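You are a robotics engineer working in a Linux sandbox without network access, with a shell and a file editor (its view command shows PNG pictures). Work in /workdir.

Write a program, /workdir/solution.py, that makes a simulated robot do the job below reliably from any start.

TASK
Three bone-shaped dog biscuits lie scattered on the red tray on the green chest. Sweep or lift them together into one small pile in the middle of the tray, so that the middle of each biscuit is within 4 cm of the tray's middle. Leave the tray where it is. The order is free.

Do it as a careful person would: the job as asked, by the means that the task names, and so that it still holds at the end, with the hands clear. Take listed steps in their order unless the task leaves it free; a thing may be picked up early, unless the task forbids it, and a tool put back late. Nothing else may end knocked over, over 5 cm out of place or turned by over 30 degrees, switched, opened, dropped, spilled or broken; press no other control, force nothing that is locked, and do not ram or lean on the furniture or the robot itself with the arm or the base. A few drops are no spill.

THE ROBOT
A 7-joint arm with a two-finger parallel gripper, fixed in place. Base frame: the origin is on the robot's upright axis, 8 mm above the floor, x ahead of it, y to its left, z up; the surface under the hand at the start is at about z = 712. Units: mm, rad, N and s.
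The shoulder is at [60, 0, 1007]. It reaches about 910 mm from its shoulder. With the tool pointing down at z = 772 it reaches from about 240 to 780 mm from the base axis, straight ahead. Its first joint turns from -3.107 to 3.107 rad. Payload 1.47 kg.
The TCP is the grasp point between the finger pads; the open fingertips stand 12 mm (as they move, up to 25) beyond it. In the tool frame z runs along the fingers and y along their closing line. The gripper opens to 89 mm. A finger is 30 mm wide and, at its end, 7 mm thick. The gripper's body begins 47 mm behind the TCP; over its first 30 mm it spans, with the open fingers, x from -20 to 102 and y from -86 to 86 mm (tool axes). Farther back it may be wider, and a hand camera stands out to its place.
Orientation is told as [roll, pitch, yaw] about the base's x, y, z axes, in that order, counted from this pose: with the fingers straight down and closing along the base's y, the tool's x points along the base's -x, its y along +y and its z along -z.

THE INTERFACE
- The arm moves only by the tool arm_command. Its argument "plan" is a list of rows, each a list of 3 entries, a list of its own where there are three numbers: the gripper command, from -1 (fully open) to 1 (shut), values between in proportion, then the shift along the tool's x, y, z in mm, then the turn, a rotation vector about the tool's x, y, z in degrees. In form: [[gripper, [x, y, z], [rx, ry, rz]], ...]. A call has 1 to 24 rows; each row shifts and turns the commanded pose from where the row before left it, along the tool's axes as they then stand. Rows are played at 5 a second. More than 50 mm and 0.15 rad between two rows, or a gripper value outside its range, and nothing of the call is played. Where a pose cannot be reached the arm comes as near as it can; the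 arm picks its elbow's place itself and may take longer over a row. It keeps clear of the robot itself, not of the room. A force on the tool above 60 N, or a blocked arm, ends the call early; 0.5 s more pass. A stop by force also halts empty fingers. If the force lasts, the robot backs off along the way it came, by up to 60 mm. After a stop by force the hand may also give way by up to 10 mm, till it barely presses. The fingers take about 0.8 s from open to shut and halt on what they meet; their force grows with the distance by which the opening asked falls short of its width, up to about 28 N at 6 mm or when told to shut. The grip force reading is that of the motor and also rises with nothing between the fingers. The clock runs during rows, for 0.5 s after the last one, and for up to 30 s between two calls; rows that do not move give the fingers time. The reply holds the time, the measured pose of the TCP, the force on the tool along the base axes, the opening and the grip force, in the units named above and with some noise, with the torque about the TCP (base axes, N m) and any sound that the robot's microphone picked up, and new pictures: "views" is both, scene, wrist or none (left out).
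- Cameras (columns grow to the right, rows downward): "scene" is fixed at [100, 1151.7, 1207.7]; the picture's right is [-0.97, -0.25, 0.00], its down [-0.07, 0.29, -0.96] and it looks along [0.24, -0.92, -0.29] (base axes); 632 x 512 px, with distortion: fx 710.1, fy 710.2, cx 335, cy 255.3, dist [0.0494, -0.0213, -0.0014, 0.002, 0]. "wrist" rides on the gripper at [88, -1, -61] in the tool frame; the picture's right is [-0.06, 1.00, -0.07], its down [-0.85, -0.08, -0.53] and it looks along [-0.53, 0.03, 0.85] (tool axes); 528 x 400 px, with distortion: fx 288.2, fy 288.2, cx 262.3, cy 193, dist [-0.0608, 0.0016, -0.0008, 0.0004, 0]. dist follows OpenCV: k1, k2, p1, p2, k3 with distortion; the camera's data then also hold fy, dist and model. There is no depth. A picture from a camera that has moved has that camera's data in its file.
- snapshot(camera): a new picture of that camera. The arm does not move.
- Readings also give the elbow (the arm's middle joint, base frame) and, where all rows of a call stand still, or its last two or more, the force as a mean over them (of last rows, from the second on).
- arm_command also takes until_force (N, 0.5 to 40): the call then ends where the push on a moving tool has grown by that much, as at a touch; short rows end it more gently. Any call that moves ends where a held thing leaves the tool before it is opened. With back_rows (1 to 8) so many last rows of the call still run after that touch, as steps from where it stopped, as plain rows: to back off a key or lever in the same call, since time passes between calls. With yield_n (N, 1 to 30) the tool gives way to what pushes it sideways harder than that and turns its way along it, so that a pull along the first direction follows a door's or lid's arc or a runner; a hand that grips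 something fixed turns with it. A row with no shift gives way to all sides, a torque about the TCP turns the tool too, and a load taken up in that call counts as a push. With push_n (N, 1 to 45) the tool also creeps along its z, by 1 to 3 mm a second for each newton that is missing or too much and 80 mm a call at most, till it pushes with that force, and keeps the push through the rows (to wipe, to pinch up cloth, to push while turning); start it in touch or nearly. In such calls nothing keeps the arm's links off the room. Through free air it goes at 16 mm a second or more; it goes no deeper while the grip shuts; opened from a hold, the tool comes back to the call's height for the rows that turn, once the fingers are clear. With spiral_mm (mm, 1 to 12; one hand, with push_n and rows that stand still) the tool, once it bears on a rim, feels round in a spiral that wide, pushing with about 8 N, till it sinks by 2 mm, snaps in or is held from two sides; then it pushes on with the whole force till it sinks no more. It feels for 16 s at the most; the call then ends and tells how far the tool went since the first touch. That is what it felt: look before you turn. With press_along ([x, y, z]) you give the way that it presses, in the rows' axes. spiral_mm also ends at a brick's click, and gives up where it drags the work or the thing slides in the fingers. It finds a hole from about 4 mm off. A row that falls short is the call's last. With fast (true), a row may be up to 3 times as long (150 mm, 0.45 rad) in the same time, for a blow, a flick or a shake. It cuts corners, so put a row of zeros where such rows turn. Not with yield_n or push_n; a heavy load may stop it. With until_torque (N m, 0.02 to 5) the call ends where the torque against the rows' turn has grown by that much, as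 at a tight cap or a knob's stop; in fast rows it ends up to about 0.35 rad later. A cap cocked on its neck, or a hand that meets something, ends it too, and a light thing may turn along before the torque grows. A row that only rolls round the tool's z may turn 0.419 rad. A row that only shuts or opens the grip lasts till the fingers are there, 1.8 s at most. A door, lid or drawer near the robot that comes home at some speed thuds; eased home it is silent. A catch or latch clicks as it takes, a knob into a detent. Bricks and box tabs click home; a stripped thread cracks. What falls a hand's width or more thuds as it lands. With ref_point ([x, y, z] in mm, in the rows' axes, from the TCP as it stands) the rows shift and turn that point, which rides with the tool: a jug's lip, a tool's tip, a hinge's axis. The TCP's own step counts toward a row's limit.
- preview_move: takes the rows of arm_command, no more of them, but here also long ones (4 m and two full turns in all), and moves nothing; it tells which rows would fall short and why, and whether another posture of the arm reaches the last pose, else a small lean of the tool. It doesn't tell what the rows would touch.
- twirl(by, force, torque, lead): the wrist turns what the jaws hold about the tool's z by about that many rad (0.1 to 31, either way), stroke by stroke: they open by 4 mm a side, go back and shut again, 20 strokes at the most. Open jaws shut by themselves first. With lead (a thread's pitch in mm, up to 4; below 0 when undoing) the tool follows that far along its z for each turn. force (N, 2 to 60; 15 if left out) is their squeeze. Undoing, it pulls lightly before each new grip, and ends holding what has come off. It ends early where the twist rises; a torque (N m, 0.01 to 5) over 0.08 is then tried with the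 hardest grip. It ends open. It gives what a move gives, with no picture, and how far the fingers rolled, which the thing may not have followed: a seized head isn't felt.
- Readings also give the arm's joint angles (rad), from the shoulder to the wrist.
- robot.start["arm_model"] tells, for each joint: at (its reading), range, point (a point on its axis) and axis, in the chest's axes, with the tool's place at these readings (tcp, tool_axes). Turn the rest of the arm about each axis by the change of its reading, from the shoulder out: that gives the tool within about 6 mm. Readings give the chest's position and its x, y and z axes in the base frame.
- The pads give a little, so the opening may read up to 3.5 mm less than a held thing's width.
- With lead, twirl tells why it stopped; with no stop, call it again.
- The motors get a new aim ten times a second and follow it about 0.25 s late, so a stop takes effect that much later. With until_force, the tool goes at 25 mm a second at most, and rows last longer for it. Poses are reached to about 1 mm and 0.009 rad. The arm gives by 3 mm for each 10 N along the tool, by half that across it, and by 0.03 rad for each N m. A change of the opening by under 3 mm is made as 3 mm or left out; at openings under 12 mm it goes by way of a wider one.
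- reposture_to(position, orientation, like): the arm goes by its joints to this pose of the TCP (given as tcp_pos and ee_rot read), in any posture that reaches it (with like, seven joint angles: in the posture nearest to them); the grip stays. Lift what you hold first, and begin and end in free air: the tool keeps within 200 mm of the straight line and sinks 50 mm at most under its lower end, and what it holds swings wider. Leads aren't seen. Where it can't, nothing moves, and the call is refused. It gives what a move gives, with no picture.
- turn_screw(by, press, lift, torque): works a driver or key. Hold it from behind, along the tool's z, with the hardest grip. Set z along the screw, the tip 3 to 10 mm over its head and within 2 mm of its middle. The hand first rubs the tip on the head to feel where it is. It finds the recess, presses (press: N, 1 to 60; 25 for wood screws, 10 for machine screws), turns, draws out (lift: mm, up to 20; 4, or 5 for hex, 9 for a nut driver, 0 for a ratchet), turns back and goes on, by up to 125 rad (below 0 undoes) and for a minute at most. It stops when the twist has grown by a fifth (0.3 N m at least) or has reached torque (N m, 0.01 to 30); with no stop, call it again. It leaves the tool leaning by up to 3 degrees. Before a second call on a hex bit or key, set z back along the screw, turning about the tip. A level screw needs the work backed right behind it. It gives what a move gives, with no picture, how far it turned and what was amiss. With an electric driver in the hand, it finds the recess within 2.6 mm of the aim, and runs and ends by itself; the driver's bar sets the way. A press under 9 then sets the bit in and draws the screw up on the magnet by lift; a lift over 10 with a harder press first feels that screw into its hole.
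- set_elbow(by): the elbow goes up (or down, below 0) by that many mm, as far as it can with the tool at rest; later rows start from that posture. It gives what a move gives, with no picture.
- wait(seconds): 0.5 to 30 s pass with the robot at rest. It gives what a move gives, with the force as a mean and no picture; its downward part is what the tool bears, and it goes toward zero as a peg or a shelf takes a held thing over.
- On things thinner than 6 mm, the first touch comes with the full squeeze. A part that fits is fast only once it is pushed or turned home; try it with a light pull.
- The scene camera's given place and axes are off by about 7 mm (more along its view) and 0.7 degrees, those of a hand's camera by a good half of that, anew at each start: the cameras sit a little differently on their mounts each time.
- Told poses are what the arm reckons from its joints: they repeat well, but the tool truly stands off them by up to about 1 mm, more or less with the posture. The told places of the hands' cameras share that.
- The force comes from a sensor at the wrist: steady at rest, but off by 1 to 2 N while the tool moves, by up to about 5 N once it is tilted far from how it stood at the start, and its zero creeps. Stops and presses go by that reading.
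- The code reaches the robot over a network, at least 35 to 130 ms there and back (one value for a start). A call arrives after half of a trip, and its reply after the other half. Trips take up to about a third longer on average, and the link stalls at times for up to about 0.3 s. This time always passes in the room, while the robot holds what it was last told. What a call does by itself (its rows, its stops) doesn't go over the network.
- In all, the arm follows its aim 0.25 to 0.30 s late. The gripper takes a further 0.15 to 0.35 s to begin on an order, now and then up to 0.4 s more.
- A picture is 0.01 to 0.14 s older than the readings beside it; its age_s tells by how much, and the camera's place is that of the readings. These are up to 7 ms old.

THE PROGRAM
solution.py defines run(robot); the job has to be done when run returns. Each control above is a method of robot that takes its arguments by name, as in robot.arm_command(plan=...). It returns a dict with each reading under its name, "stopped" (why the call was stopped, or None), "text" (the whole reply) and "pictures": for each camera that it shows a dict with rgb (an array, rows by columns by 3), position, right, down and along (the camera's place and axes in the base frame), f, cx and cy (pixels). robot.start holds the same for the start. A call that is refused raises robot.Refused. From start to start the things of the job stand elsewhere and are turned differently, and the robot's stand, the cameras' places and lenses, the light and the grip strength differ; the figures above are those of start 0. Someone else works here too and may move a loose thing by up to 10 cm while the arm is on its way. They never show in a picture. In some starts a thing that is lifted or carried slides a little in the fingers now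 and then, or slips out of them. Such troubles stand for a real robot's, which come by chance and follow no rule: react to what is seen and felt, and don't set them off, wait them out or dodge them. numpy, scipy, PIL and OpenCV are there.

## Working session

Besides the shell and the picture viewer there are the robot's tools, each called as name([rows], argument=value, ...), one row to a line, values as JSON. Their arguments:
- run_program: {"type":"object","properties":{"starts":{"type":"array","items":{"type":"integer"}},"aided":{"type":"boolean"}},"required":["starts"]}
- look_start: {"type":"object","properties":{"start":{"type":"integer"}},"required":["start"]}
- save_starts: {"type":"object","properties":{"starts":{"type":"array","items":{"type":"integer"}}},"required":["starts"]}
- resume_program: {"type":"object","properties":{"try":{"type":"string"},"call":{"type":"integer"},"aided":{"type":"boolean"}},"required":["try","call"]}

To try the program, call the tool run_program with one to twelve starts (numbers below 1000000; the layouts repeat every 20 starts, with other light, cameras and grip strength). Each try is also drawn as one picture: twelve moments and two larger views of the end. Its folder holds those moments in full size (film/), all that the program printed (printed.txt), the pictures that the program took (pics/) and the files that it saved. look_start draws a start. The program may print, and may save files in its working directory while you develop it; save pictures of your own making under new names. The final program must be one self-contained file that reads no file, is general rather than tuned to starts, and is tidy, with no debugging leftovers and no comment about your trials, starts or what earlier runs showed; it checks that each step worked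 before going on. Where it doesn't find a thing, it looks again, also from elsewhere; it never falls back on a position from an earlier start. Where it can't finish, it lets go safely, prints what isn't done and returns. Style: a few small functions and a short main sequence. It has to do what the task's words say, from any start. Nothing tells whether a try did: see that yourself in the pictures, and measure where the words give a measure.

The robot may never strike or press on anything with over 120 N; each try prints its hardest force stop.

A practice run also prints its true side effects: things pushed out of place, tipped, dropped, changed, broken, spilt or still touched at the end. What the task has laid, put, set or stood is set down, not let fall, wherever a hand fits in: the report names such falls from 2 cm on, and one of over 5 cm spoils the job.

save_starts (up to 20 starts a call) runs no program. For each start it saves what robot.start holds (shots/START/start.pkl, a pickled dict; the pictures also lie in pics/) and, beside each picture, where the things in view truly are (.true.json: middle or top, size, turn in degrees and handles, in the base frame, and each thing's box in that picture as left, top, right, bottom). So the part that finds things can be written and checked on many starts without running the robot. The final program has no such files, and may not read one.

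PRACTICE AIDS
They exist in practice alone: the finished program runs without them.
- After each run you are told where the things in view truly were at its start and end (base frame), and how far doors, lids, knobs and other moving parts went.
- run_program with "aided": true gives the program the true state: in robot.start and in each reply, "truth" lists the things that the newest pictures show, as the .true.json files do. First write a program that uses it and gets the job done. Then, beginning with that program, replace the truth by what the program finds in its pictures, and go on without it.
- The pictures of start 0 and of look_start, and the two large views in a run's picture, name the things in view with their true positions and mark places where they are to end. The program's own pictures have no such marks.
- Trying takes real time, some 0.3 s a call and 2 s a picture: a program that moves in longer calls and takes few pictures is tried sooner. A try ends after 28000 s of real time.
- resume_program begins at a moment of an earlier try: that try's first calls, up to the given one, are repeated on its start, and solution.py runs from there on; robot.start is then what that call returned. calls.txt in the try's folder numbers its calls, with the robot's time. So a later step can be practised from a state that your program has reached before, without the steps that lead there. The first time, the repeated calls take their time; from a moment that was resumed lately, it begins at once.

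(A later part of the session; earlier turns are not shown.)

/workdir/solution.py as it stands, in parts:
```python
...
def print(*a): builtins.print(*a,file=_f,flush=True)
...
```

```bash
cd /workdir; ls; ls dev; ls runs 2>/dev/null | head -80; cat dev/main.py
```

```text
dev
pics
runs
shots
solution.py
start0
aided1.py
all_scene.png
all_wrist.png
dist.py
e2.py
evalb.py
evalt.py
feat.py
logger.py
main.py
overview.py
probe_lib.py
shape.py
truth.py
views.pkl
vis.py
z.png
z2.png
002_start0
003_start0
003_start1
003_start10
003_start11
003_start2
003_start3
003_start4
003_start5
003_start6
003_start7
003_start8
003_start9
004_start12
004_start13
004_start14
004_start15
004_start16
004_start17
004_start18
004_start19
004_start24
004_start27
004_start41
004_start62
"""Gather three dog biscuits into one small pile in the middle of the red tray.

The hand camera surveys the tray from both ends. Each biscuit is lifted into a lane near
the middle, with room for the fingers, and the shut fingers then sweep the three together.
Every step is chosen from a fresh survey. Lengths are in mm, angles in rad.
"""
from collections import namedtuple

import cv2
import numpy as np
from scipy.optimize import least_squares
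from scipy.spatial.transform import Rotation

COUNT = 3
PILE_RADIUS = 35                    # the 40 asked for, less a margin for the measurement
MAX_STEPS = 14
CHEST_TOP = 712                     # rough; the tray's floor is found by touch
TRAY_HALF = np.array([210, 150])    # rough; the rim is fitted in the pictures
RIM_HEIGHT, RIM_WALL = 45, 5
BISCUIT_HALF = np.array([31, 13])
FULL_OPEN, GRIP_OPEN, GRIP_SHUT, PUSH_OPEN = 89, 48, 18, 4
TIP_REACH, TIP_THICK = 25, 7        # the fingertips: beyond the TCP, and their thickness
FINGER_HALF, FINGER_THICK = 15, 14  # the fingers above their tips
LEAN = 0.21                         # keeps the back of the hand off things beside the tray
LIFT = 16                           # just clears a lying biscuit
TOUCH = 4                           # N
UP = np.array([0.0, 0.0, 1.0])


class Unfinished(Exception):
    """The job cannot be carried on."""


class Frame(namedtuple("Frame", "origin yaw")):
    """A level frame on the tray's floor. A hand's frame has its camera towards -x."""

    @property
    def axes(self):
        c, s = np.cos(self.yaw), np.sin(self.yaw)
        return np.array([[c, s, 0], [-s, c, 0], [0, 0, 1]])

    def at(self, x, y, z=0):
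        return self.origin + np.stack(np.broadcast_arrays(x, y, z), -1) @ self.axes

    def local(self, points):
        return ((points - self.origin) @ self.axes.T)[..., :2]

    def outside(self, half, points):
        """How far the points lie outside a rectangle round the origin (below 0: inside)."""
        return (np.abs(self.local(points)) - half).max(-1)

    def both_ways(self):
        return [self, Frame(self.origin, self.yaw + np.pi)]


def wrap(angle, period=2 * np.pi):
    return (angle + period / 2) % period - period / 2


def bearing(point):
    """Direction of a point from the shoulder."""
    return np.arctan2(point[1], point[0] - 60)


def tool_axes(angles):
    return Rotation.from_euler("xyz", angles).as_matrix() @ np.diag([-1, 1, -1])


# ---------------------------------------------------------------- moving

class Hand:
    """Moves the fingertips to places in the base frame and keeps the newest readings."""

    def __init__(self, robot):
        self.robot, self.now = robot, robot.start
        self.opening = FULL_OPEN
        self.camera_shift = np.zeros(3)     # correction of the camera's told place, in tool axes

    @property
    def axes(self):
        return tool_axes(self.now["ee_rot"])

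    @property
    def tip(self):
        return self.now["tcp_pos"] + TIP_REACH * self.axes[:, 2]

    @property
    def holding(self):
        return GRIP_SHUT + 3 < self.now["gripper_width"] < 2 * BISCUIT_HALF[1] + 6

    def turn_to(self, frame):
        """The turn to the frame's yaw that keeps the last joint within its range."""
        joint = self.now["joint angles"][6] + bearing(frame.origin) - bearing(self.tip)
        return joint + wrap(frame.yaw - self.now["ee_rot"][2] - joint)

    def play(self, steps, **options):
        """Play (shift, turn) steps. False if they were stopped early."""
        plan = [[1 - 2 * self.opening / FULL_OPEN, shift, turn] for shift, turn in steps]
        for first in range(0, len(plan), 24):
            self.now = self.robot.arm_command(plan=plan[first:first + 24], **options)
            if self.now["stopped"]:
                return False
        return True

    def move(self, tip, yaw=None, lean=0.0, step=40, **options):
        """Go straight to a place, leaning towards the camera's side. False if stopped early."""
        start = np.array(self.now["ee_rot"])
        turn = 0 if yaw is None else self.turn_to(Frame(tip, yaw))
        end = np.array([0, -lean, start[2] + turn])
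        way = tip - TIP_REACH * tool_axes(end)[:, 2] - self.now["tcp_pos"]
        rows = 1 + int(max(np.linalg.norm(way) / step, np.linalg.norm(end - start) / 0.14))
        path = [tool_axes(angles) for angles in np.linspace(start, end, rows + 1)]
        return self.play([((way @ a / rows).tolist(),
                           Rotation.from_matrix(a.T @ b).as_rotvec(degrees=True).tolist())
                          for a, b in zip(path, path[1:])], **options)

    def grip(self, opening):
        self.opening = min(opening, FULL_OPEN)
        self.play([([0, 0, 0], [0, 0, 0])] * 2)

    def withdraw(self, distance=70):
        """Back out along the fingers."""
        self.play([([0, 0, -distance / 3], [0, 0, 0])] * 3)

    def let_go(self):
        self.grip(self.now["gripper_width"] + 9)
        self.withdraw()

    def look(self):
        self.now = self.robot.snapshot(camera="wrist")
        return dict(self.now["pictures"]["wrist"], tool_axes=self.axes)

    def corrected(self, view):
        return dict(view, position=view["position"] + view["tool_axes"] @ self.camera_shift)


# ---------------------------------------------------------------- seeing

def grid(half, step):
    return np.meshgrid(*(np.arange(-h, h + step / 2, step) for h in half))


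def sample(view, image, points):
    """The image's values at a grid of points in the room; 0 where they are out of view."""
    axes = np.array([view["right"], view["down"], view["along"]])
    x, y, z = np.moveaxis((points - view["position"]) @ axes.T, -1, 0)
    x, y = np.clip([x, y] / np.maximum(z, 1), -1.6, 1.6)
    k1, k2, p1, p2, k3 = view["dist"]
    r2 = x * x + y * y
    radial = 1 + r2 * (k1 + r2 * (k2 + r2 * k3))
    u = view["cx"] + view["f"] * (x * radial + 2 * p1 * x * y + p2 * (r2 + 2 * x * x))
    v = view["cy"] + view["fy"] * (y * radial + 2 * p2 * x * y + p1 * (r2 + 2 * y * y))
    return cv2.remap(np.float32(image), np.float32(u), np.float32(v), cv2.INTER_LINEAR)


def channels(view):
    return cv2.split(cv2.GaussianBlur(np.float32(view["rgb"]), (0, 0), 0.6))


def redness(view):
    """+1 where the picture is tray red, -1 elsewhere."""
    r, g, b = channels(view)
    return np.where((r > 1.9 * g + 6) & (r > 1.3 * b) & (g - b < 0.36 * (r - b)), 1, -1)


def spot_tray(views, floor):
    """The rough frame of the tray-sized red rectangle within reach, or None."""
    points = Frame(np.array([550, 0, floor]), 0).at(*grid((500, 900), 10))
    red = sum(sample(view, redness(view), points + 0.75 * RIM_HEIGHT * UP) for view in views)
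    patch = Frame(0, 0).at(*grid((300, 300), 10))
    best, tray = 0.5, None
    for yaw in np.radians(np.arange(0, 180, 5)):
        gap = Frame(0, yaw).outside(TRAY_HALF, patch)
        score = cv2.filter2D(red, -1, (2 * (gap < 0) - (gap < 40)) / np.sum(gap < 0))
        if score.max() > best:
            best, tray = score.max(), Frame(points.reshape(-1, 3)[score.argmax()], yaw)
    return tray


def fit_rim(view, rough):
    """The tray's frame from a rectangle fitted to its rim, or None if a side is not seen."""
    points = rough.at(*grid(TRAY_HALF + 50, 1))
    red = np.uint8(sample(view, redness(view), points + RIM_HEIGHT * UP) > 0)
    outlines, _ = cv2.findContours(red, cv2.RETR_EXTERNAL, cv2.CHAIN_APPROX_NONE)
    columns, rows = max(outlines, key=cv2.contourArea)[:, 0].T

    def frame(fit):
        return Frame(rough.at(fit[0], fit[1]), rough.yaw + fit[2])

    result = least_squares(lambda fit: frame(fit).outside(fit[3:], points[rows, columns]),
                           [0, 0, 0, *TRAY_HALF], loss="cauchy", f_scale=2)
    whole = np.allclose(result.x[3:], TRAY_HALF, rtol=0.12) and np.median(np.abs(result.fun)) < 3
    return frame(result.x) if whole else None


def bone_outline():
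    """Points on a biscuit's outline with their outward normals, as complex numbers."""
    around = np.exp(1j * np.radians(np.arange(-30, 151, 30)))
    knob, shaft = 24.2 + 6.8j + 7.3 * around, 7.2j + np.array([2.5, 7.5, 12.5])
    quarter = np.array([[*knob, *shaft], [*around, 1j, 1j, 1j]])
    return np.hstack([quarter, quarter.conj(), -quarter, -quarter.conj()]).T


def bone_scores(view, points):
    """How well the picture's edges follow a bone (0 to 1), for each 5 degrees and each point."""
    r, g, b = channels(view)
    tan = sample(view, (g - 0.3 * b) / (r + 10) + 0.08 * np.log(r + 10), points + 7 * UP)
    dy, dx = np.gradient(cv2.GaussianBlur(tan, (0, 0), 1.5))
    size = np.hypot(np.hypot(dx, dy), 0.002)
    facing = [np.maximum(-(dx * np.cos(a) + dy * np.sin(a)) / size, 0) ** 6
              for a in np.radians(np.arange(0, 360, 5, dtype=np.float32))]
    return np.array([np.mean([np.roll(facing[round(np.angle(normal, deg=True) / 5)],
                                      (-round(point.imag), -round(point.real)), (0, 1))
                              for point, normal in bone_outline() * np.exp(1j * yaw)], axis=0)
                     for yaw in np.radians(np.arange(0, 180, 5))])


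def find_biscuits(views, tray):
    """Frames of the biscuits that the views show on the tray, the surest first."""
    points = tray.at(*grid(TRAY_HALF + 20, 1))
    scores = np.max([bone_scores(view, points) for view in views], axis=0)
    best = scores.max(0) * (tray.outside(TRAY_HALF, points) < -RIM_WALL)
    found = []
    while len(found) < COUNT and best.max() > 0.57:
        row, column = np.unravel_index(best.argmax(), best.shape)
        yaw = tray.yaw + np.radians(5 * scores[:, row, column].argmax())
        found.append(Frame(points[row, column], yaw))
        best[found[-1].outside(BISCUIT_HALF, points) < 7] = 0
    return found


def search_tray(hand):
    """The tray's rough frame from the first pictures, else from a look round."""
    tray = spot_tray(hand.now["pictures"].values(), CHEST_TOP)
    for direction in (0.3, -0.3, 0.9):
        if tray is None:
            hand.move(Frame(CHEST_TOP * UP, direction).at(400, 0, 320), direction - 0.5)
            tray = spot_tray([hand.look()], CHEST_TOP)
    if tray is None:
        raise Unfinished("the red tray was not found, so no biscuit was moved")
    return tray


def measure_tray(hand, tray):
    """The tray's frame and a view from each end; the camera's error cancels between the two."""
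    for height in (350, 380, 330, 400):
        views, rims = [], []
        for end in sorted(tray.both_ways(), key=lambda way: abs(hand.turn_to(way))):
            hand.move(end.at(-125, 0, height), end.yaw)
            views.append(hand.look())
            rough = spot_tray(views[-1:], tray.origin[2])
            rims.append(rough and fit_rim(views[-1], rough))
            tray = rough or tray
        first, second = rims
        if first and second and np.linalg.norm(first.origin - second.origin) < 60:
            middle = (first.origin + second.origin) / 2
            hand.camera_shift = (middle - second.origin) @ hand.axes
            tray = Frame(middle, first.yaw + wrap(second.yaw - first.yaw, np.pi) / 2)
            if np.linalg.norm(middle - end.origin) < 30:
                return tray, [hand.corrected(view) for view in views]
    raise Unfinished("the tray's middle could not be measured, so the pile is not confirmed")


def survey(hand, tray):
    """The tray and the biscuits as they lie now, with closer looks if one is missing."""
    hand.opening = FULL_OPEN
    tray, views = measure_tray(hand, tray)
    biscuits = find_biscuits(views, tray)
    for end in reversed(tray.both_ways()):
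        if len(biscuits) < COUNT:
            hand.move(end.at(0, 0, 190), end.yaw)
            views.append(hand.corrected(hand.look()))
            biscuits = find_biscuits(views, tray)
    return tray, biscuits


# ---------------------------------------------------------------- choosing

def distance(a, b):
    return np.linalg.norm(a.local(b.origin))


def gap_to(biscuits, points):
    return min((b.outside(BISCUIT_HALF, points).min() for b in biscuits), default=np.inf)


def in_lane(tray, biscuit):
    """Whether the biscuit lies so that a sweep across the tray takes it to the middle."""
    along, across = np.abs(tray.local(biscuit.origin))
    return along < 14 and across < 85 and abs(wrap(biscuit.yaw - tray.yaw, np.pi)) < 0.25


def free_lane(tray, others, side=1):
    """The place nearest the middle with room for a biscuit and the fingers beside it."""
    places = [Frame(tray.at(x, y), tray.yaw) for x in (0, 80, -80)
              for y in sorted(range(-78, 79, 2), key=lambda y: abs(y - 0.9 * side) - 0.2 * side * y)]
    return max(places, key=lambda p: min(gap_to(others, p.at(*grid((36, 32), 4))), 2))


def awkwardness(tray, pose):
    """Grows as the hand's body nears or overhangs the rim, or its last joint nears its stop."""
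    body = pose.at([-125, -15, -15, 32], [0, 75, -75, 0])
    near_stop = abs(wrap(pose.yaw - bearing(pose.origin))) < 0.35
    return np.maximum(tray.outside(TRAY_HALF, body) + [80, 0, 0, 20], 0).sum() + 200 * near_stop


def choose_grip(tray, biscuit, others):
    """The hand's frame for a grip across the biscuit, or None if there is no room for one."""
    grips = [Frame(way.at(-10, 0), way.yaw) for way in biscuit.both_ways()]
    for grip in sorted(grips, key=lambda g: np.linalg.norm(tray.local(g.at(-125, 0)))):
        jaws = grip.at(*grid((FINGER_HALF, GRIP_OPEN / 2 + FINGER_THICK), 2))
        room = min(gap_to(others, jaws), -tray.outside(TRAY_HALF - RIM_WALL, jaws).max())
        if room > 2 and awkwardness(tray, grip) < 15:
            return grip
    return None


# ---------------------------------------------------------------- acting

def feel_floor(hand, tray, biscuits):
    """The tray's frame at the height where the fingers touch a bare spot of its floor."""
    spot = free_lane(tray, biscuits)
    hand.opening = GRIP_SHUT
    hand.move(spot.at(0, 0, 55))
    hand.move(spot.at(0, 0, -30), step=3.6, until_force=TOUCH)
    if not -27 < hand.tip[2] - spot.origin[2] < 45:
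        raise Unfinished("the tray's floor was not felt, so the biscuits are not gathered")
    tray = Frame(np.append(tray.origin[:2], hand.tip[2]), tray.yaw)
    hand.withdraw()
    return tray


def hover(hand, tray, pose, lean):
    """Turn high over the middle, then come down towards the pose without overhanging the rim."""
    x, y = np.clip(tray.local(pose.at(-80 * np.tan(lean), 0)), 80 - TRAY_HALF, TRAY_HALF - 80)
    return hand.move(tray.at(0, 0, 200), pose.yaw) and hand.move(tray.at(x, y, 80), pose.yaw, lean, 25)


def pick(hand, tray, biscuit, others, lean):
    """Take a close look at the biscuit and grip it. False if it is not in the fingers."""
    hand.opening = GRIP_OPEN
    rough = choose_grip(tray, biscuit, others)
    if not hover(hand, tray, rough, lean):
        return False
    seen = [b for b in find_biscuits([hand.corrected(hand.look())], tray)
            if distance(b, biscuit) < 15 and abs(wrap(b.yaw - biscuit.yaw, np.pi)) < 0.3]
    if not seen:
        return False
    grip = Frame(rough.origin + (seen[0].origin - biscuit.origin) / 2, rough.yaw)
    if not hand.move(grip.at(-5, 0, 30), grip.yaw, lean, 8, until_force=TOUCH):
        return False
    if not hand.move(grip.at(0, 0, 1.5 + FINGER_HALF * np.sin(lean)), grip.yaw, lean, 4, until_force=TOUCH):
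        hand.withdraw(4)
    hand.grip(GRIP_SHUT)
    return hand.holding


def lay(hand, place, lean):
    """Carry the held biscuit low over the floor and set it down. False if it did not arrive."""
    place = min(place.both_ways(), key=lambda way: abs(hand.turn_to(way)))
    down = place.at(-10, 0, 1 + FINGER_HALF * np.sin(lean))
    raised = hand.tip + LIFT * UP
    over = np.append(down[:2], raised[2])
    arrived = (hand.move(raised, None, lean, 8) and hand.move(over, None, lean, 15)
               and hand.move(over, place.yaw, lean))
    if hand.holding:
        hand.move(down if arrived else np.append(hand.tip[:2], down[2]), None, lean, 3, until_force=TOUCH)
    return arrived and hand.holding


def drag(hand, tray, biscuit, others):
    """Slide a hemmed-in biscuit under the fingertips to where it can be gripped."""
    ways = [Frame(biscuit.origin, yaw) for yaw in np.radians(np.arange(0, 360, 15))]
    pose = min(ways, key=lambda way: awkwardness(tray, way))
    goals = [Frame(way.at(length, 0), biscuit.yaw) for way in ways for length in (40, 70)]
    goal = min(goals, key=lambda g: (gap_to(others, g.at(*grid(BISCUIT_HALF, 2))) < 10,
                                     choose_grip(tray, g, others) is None, distance(tray, g)))
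    hand.opening, lean = PUSH_OPEN, 2 * LEAN
    top = pose.at(FINGER_HALF * np.cos(lean), 0, FINGER_HALF * np.sin(lean))
    landed = (hover(hand, tray, pose, lean) and hand.move(top + 25 * UP, None, lean, 8, until_force=TOUCH)
              and not hand.move(top + 4 * UP, None, lean, 2, until_force=TOUCH))
    return landed and hand.move(hand.tip + goal.origin - biscuit.origin, None, lean, 5, push_n=TOUCH)


def sweep(hand, tray, biscuits, width):
    """Push the biscuits together from both sides with the backs of the shut fingertips."""
    hand.opening = PUSH_OPEN
    row = min(tray.both_ways(), key=lambda way: abs(hand.turn_to(way)))
    stop = (COUNT * width + PUSH_OPEN) / 2 + TIP_THICK - 0.5
    for side in (1, -1):
        outermost = max(width, *(side * row.local(b.origin)[1] for b in biscuits))
        begin = stop + outermost - width + 15
        hand.move(row.at(0, side * min(begin, 85), 30), row.yaw)
        if (hand.move(row.at(0, side * begin, 22), step=8, until_force=TOUCH)
                and hand.move(row.at(0, side * begin, 5), step=4, until_force=TOUCH)):
            hand.move(row.at(0, side * stop, 5), step=5, until_force=TOUCH)
            hand.move(hand.tip + side * 5 * row.axes[1])
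        hand.withdraw(30)


def bring_in(hand, tray, biscuit, others, lean):
    """One go at a stray biscuit. Gives its width if it was laid in a lane."""
    if choose_grip(tray, biscuit, others) is None:
        drag(hand, tray, biscuit, others)
        hand.withdraw()
        return None
    lane = free_lane(tray, others, np.sign(tray.local(biscuit.origin)[1]))
    laid = pick(hand, tray, biscuit, others, lean) and lay(hand, lane, lean)
    width = hand.now["gripper_width"]
    hand.let_go()
    return width if laid else None


def gather(hand):
    tray, biscuits = survey(hand, search_tray(hand))
    hand.now = hand.robot.set_elbow(by=200)
    tray = feel_floor(hand, tray, biscuits)
    width, lean = 2 * BISCUIT_HALF[1], LEAN
    for steps_left in range(MAX_STEPS, -1, -1):
        tray, biscuits = survey(hand, tray)
        piled = sum(distance(tray, b) < PILE_RADIUS for b in biscuits)
        if piled == COUNT:
            return [round(distance(tray, b)) for b in biscuits]
        if not steps_left:
            raise Unfinished(f"only {piled} of {COUNT} biscuits are seen in the tray's middle")
        strays = [b for b in biscuits if not in_lane(tray, b)]
        if strays:
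            stray = min(strays, key=lambda b: np.linalg.norm(tray.local(b.origin) * [1, 2]))
            measured = bring_in(hand, tray, stray, [b for b in biscuits if b is not stray], lean)
            width, lean = (measured, LEAN) if measured else (width, 3 * LEAN - lean)
        elif len(biscuits) == COUNT:
            sweep(hand, tray, biscuits, width)


def run(robot):
    hand = Hand(robot)
    try:
        print(f"Done: the biscuits lie {gather(hand)} mm from the tray's middle.")
    except (Unfinished, robot.Refused) as reason:
        print(f"Not done: {reason}.")
        hand.let_go()
```

```bash
cd /workdir; cat dev/logger.py; echo -------; cat dev/probe_lib.py; echo -------; cat dev/evalt.py; echo ------; cat dev/dist.py
```

```text
# ---- development logging
import pickle as _pk, inspect as _in
_run = run
class _Proxy:
    def __init__(s, robot):
        s._r = robot; s.start = {k: v for k, v in robot.start.items() if k != 'truth'}; s.Refused = robot.Refused; s.log = [('start', robot.start)]; s.f = open('out.txt', 'w')
    def __getattr__(s, name):
        def call(**kw):
            r = getattr(s._r, name)(**kw)
            fr = _in.currentframe().f_back; names = []
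            while fr and fr.f_code.co_name not in ('run', 'gather'): names.append(fr.f_code.co_name); fr = fr.f_back
            tag = '/'.join(n for n in names[::-1] if n not in ('play', 'survey', 'bring_in'))
            print(tag or name, r['t'], r['tcp_pos'], r['ee_rot'], 'w', r['gripper_width'], 'F', r['ft_force'], 'j7', r['joint angles'][6], (r['stopped'] or '')[:110], [l for l in r['text'].split('\n') if 'sound' in l or 'heard' in l] or '', file=s.f, flush=True)
            if r.get('pictures'): s.log.append((tag, r))
            return {k: v for k, v in r.items() if k != 'truth'}
        return call
def run(robot):
    p = _Proxy(robot)
    try:
        if '_setup' in globals(): _setup(p)
        _run(p)
    finally: _pk.dump(p.log, open('log.pkl', 'wb'))
-------
import numpy as np, pickle
from scipy.spatial.transform import Rotation as Rot
R0=np.diag([-1.,1,-1])
class Arm:
    def __init__(s,robot):
        s.r=robot; s.now=robot.start; s.open=89.; s.log=[]
    @property
    def pos(s): return np.array(s.now['tcp_pos'])
    @property
    def R(s): return Rot.from_euler('xyz',s.now['ee_rot']).as_matrix()@R0
    def go(s,p=None,yaw=None,opening=None,step=40,still=1,tag=None,**kw):
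        p0=s.pos; p=p0 if p is None else np.array(p,float)
        y0=s.now['ee_rot'][2]
        if opening is not None: s.open=opening
        g=1-2*s.open/89
        dy=0
        if yaw is not None:
            j7=s.now['joint angles'][6]+np.arctan2(p[1],p[0]-60)-np.arctan2(p0[1],p0[0]-60)
            dy=(yaw-y0-j7+np.pi)%(2*np.pi)-np.pi+j7
        n=int(max(1,np.ceil(np.linalg.norm(p-p0)/step),np.ceil(abs(dy)/0.14)))
        R=s.R; rows=[]
        e0=np.array(s.now['ee_rot']); e1=np.array([0,0,y0+dy])
        for i in range(1,n+1):
            Rn=Rot.from_euler('xyz',e0+(e1-e0)*i/n).as_matrix()@R0
            rows.append([g,(R.T@(p-p0)/n).tolist(),Rot.from_matrix(R.T@Rn).as_rotvec(degrees=True).tolist()]); R=Rn
        rows+=[[g,[0,0,0],[0,0,0]]]*still
        views=kw.pop('views',None)
        for i in range(0,len(rows),24):
            k=dict(kw)
            if views and i+24>=len(rows): k['views']=views
            s.now=s.r.arm_command(plan=rows[i:i+24],**k)
            if s.now['stopped']: break
        n=s.now
        print(tag,'t',n['t'],'aim',np.round(p,1),'pos',n['tcp_pos'],n['ee_rot'],'w',n['gripper_width'],n['gripper_force'],'F',n['ft_force'],n['stopped'],n['joint angles'])
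        if tag: s.log.append((tag,dict(s.now)))
        return s.now
    def save(s): pickle.dump(s.log,open('log.pkl','wb'))
def things(reply,name):
    t=reply['truth']
    if isinstance(t,dict): t=t.get('things',t)
    return [x for x in t if x['name']==name]
-------
import sys,pickle,glob,time,numpy as np
sys.path.insert(0,'dev'); from main import *
for d in sorted(glob.glob('runs/00[34]_start*')):
    L=pickle.load(open(d+'/log.pkl','rb'))
    tr=[t for t in L[0][1]['truth'] if t['name']=='red lid'][0]; T=Frame(np.array(tr['top']),np.radians(tr['yaw']))
    def e(f): return None if f is None else (*np.round(T.local(f.origin),1).tolist(),round(np.degrees(wrap(f.yaw-T.yaw,np.pi))))
    P=L[0][1]['pictures']
    out=[e(spot_tray(P.values(),712)),e(spot_tray([P['scene']],712))]
    V=[r['pictures']['wrist'] for t,r in L if t in('hiA','hiB')]
    t0=time.process_time()
    R=[fit_rim(v,spot_tray([v],T.origin[2])) for v in V]; t1=time.process_time()
    m=(R[0].origin+R[1].origin)/2
    B=find_biscuits([dict(v,position=v['position']+m-r.origin) for v,r in zip(V,R)],Frame(m,R[0].yaw)); t2=time.process_time()
    TB=[np.array(t['centre']) for t in L[1][1]['truth'] if t['name']=='dog biscuit']
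    print(d[-7:],*out,'|',e(R[0]),e(Frame(m,T.yaw))[:2],[round(float(min(np.linalg.norm(b.local(t)) for t in TB)),1) for b in B],'%.1f %.1f'%(t1-t0,t2-t1))
------
import pickle,sys,glob,numpy as np
for d in sorted(glob.glob(f'runs/{sys.argv[1]}_start*'),key=lambda s:int(s.split('start')[1])):
    L=pickle.load(open(d+'/log.pkl','rb'))
    T0=L[0][1]['truth']
    tr=[t for t in T0 if t['name']=='red lid'][0]; c=np.array(tr['top']); a=np.radians(tr['yaw']); R=np.array([[np.cos(a),np.sin(a),0],[-np.sin(a),np.cos(a),0],[0,0,1]])
    known=[np.array(t['centre']) for t in T0 if t['name']=='dog biscuit']
    out=[]
    for tag,r in L:
        if r['stopped']: out.append((tag,'stop' if 'as much as' in r['stopped'] else r['stopped']))
        if not r.get('pictures'): continue
        for t in r['truth']:
            if t['name']=='dog biscuit' and not tag.startswith(('sw','end')):
                p=np.array(t['centre'])
                if min(np.linalg.norm(p-k) for k in known)>2.5:
                    known.append(p); out.append((tag,np.round(R@(p-c)).astype(int).tolist(),int(t['yaw']-tr['yaw']),t['tilt']))
            elif 'centre' in t:
                o=[x for x in T0 if x['name']==t['name']]
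                if t['name']!='dog biscuit' and o and np.linalg.norm(np.array(o[0]['centre'])-t['centre'])>3: out.append((tag,t['name'],t['centre'])); o[0]['centre']=t['centre']
    print(d[-8:],*out)
```

```bash
cd /workdir; ls shots | head -30; ls shots/0 shots/0/pics; cat dev/truth.py; ls runs/003_start4; python - <<'E'
import pickle
L=pickle.load(open('runs/003_start4/log.pkl','rb'))
print(L[0][1]['truth'])
print([t for t,r in L])
E
```

```text
0
1
10
11
12
13
14
15
16
17
18
19
2
3
4
5
6
7
8
9
shots/0:
pics
start.pkl

shots/0/pics:
000_scene.json
000_scene.png
000_scene.true.json
000_wrist.json
000_wrist.png
000_wrist.true.json
import json
def truth(s):
    out=[]
    for c in ['scene','wrist']:
        for t in json.load(open(f'/workdir/shots/{s}/pics/000_{c}.true.json'))['things']:
            key=(t['name'],t.get('centre') or t.get('top'))
            if not any((o['name'],o.get('centre') or o.get('top'))==key for o in out): out.append(t)
    return out
if __name__=='__main__':
    import numpy as np
    for s in range(20):
        T=truth(s)
        print('---',s)
        tr=[t for t in T if t['name']=='red box lid'][0]
        a=np.radians(tr['yaw']);R=np.array([[np.cos(a),np.sin(a)],[-np.sin(a),np.cos(a)]])
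        for t in sorted(T,key=lambda t:t['name']):
            if 'size' in t and t['name'] not in('polish tin lid','red lid'):
                c=np.array(t.get('centre') or t.get('top'))
                print('  ',t['name'],c,t['size'],t['yaw'],t.get('tilt'),t.get('foot_top_z'),'rel',np.round(R@(c[:2]-tr['centre'][:2])))
calls.txt
film
film.png
log.pkl
pics
printed.txt
solution.py
[{'name': 'dog biscuit', 'centre': [488.0, 260.0, 734.0], 'size': [60.0, 25.0, 11.0], 'yaw': 91.0, 'tilt': 0, 'foot_top_z': [728.0, 739.0]}, {'name': 'red lid', 'top': [550.0, 141.0, 728.0], 'size': [410.0, 290.0], 'yaw': 91.0}, {'name': 'dog biscuit', 'centre': [601.0, 21.0, 734.0], 'size': [60.0, 25.0, 11.0], 'yaw': 91.0, 'tilt': 0, 'foot_top_z': [728.0, 739.0]}, {'name': 'dog biscuit', 'centre': [618.0, 251.0, 734.0], 'size': [60.0, 25.0, 11.0], 'yaw': 91.0, 'tilt': 0, 'foot_top_z': [728.0, 739.0]}, {'name': 'red box lid', 'centre': [550.0, 141.0, 748.0], 'size': [420.0, 300.0, 50.0], 'yaw': 91.0, 'tilt': 0, 'foot_top_z': [723.0, 773.0]}, {'name': 'shoe polisher brush', 'centre': [627.0, 357.0, 823.0], 'moves': 'turns', 'axis': [0.01, -1.0, 0.0], 'pivot': [626.0, 412.0, 823.0], 'now': -0.0, 'shut_open': [0.0, 360.0]}]
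['start', 'hiA', 'hiB', 'hover', 'low', 'grip', 'carry', 'down', 'rel', 'hi', 'hover', 'low', 'grip', 'carry', 'down', 'rel', 'hi', 'hover', 'low', 'grip', 'carry', 'down', 'rel', 'hi', 'sw0', 'sw1', 'sw0', 'sw1', 'end150', 'end']
```

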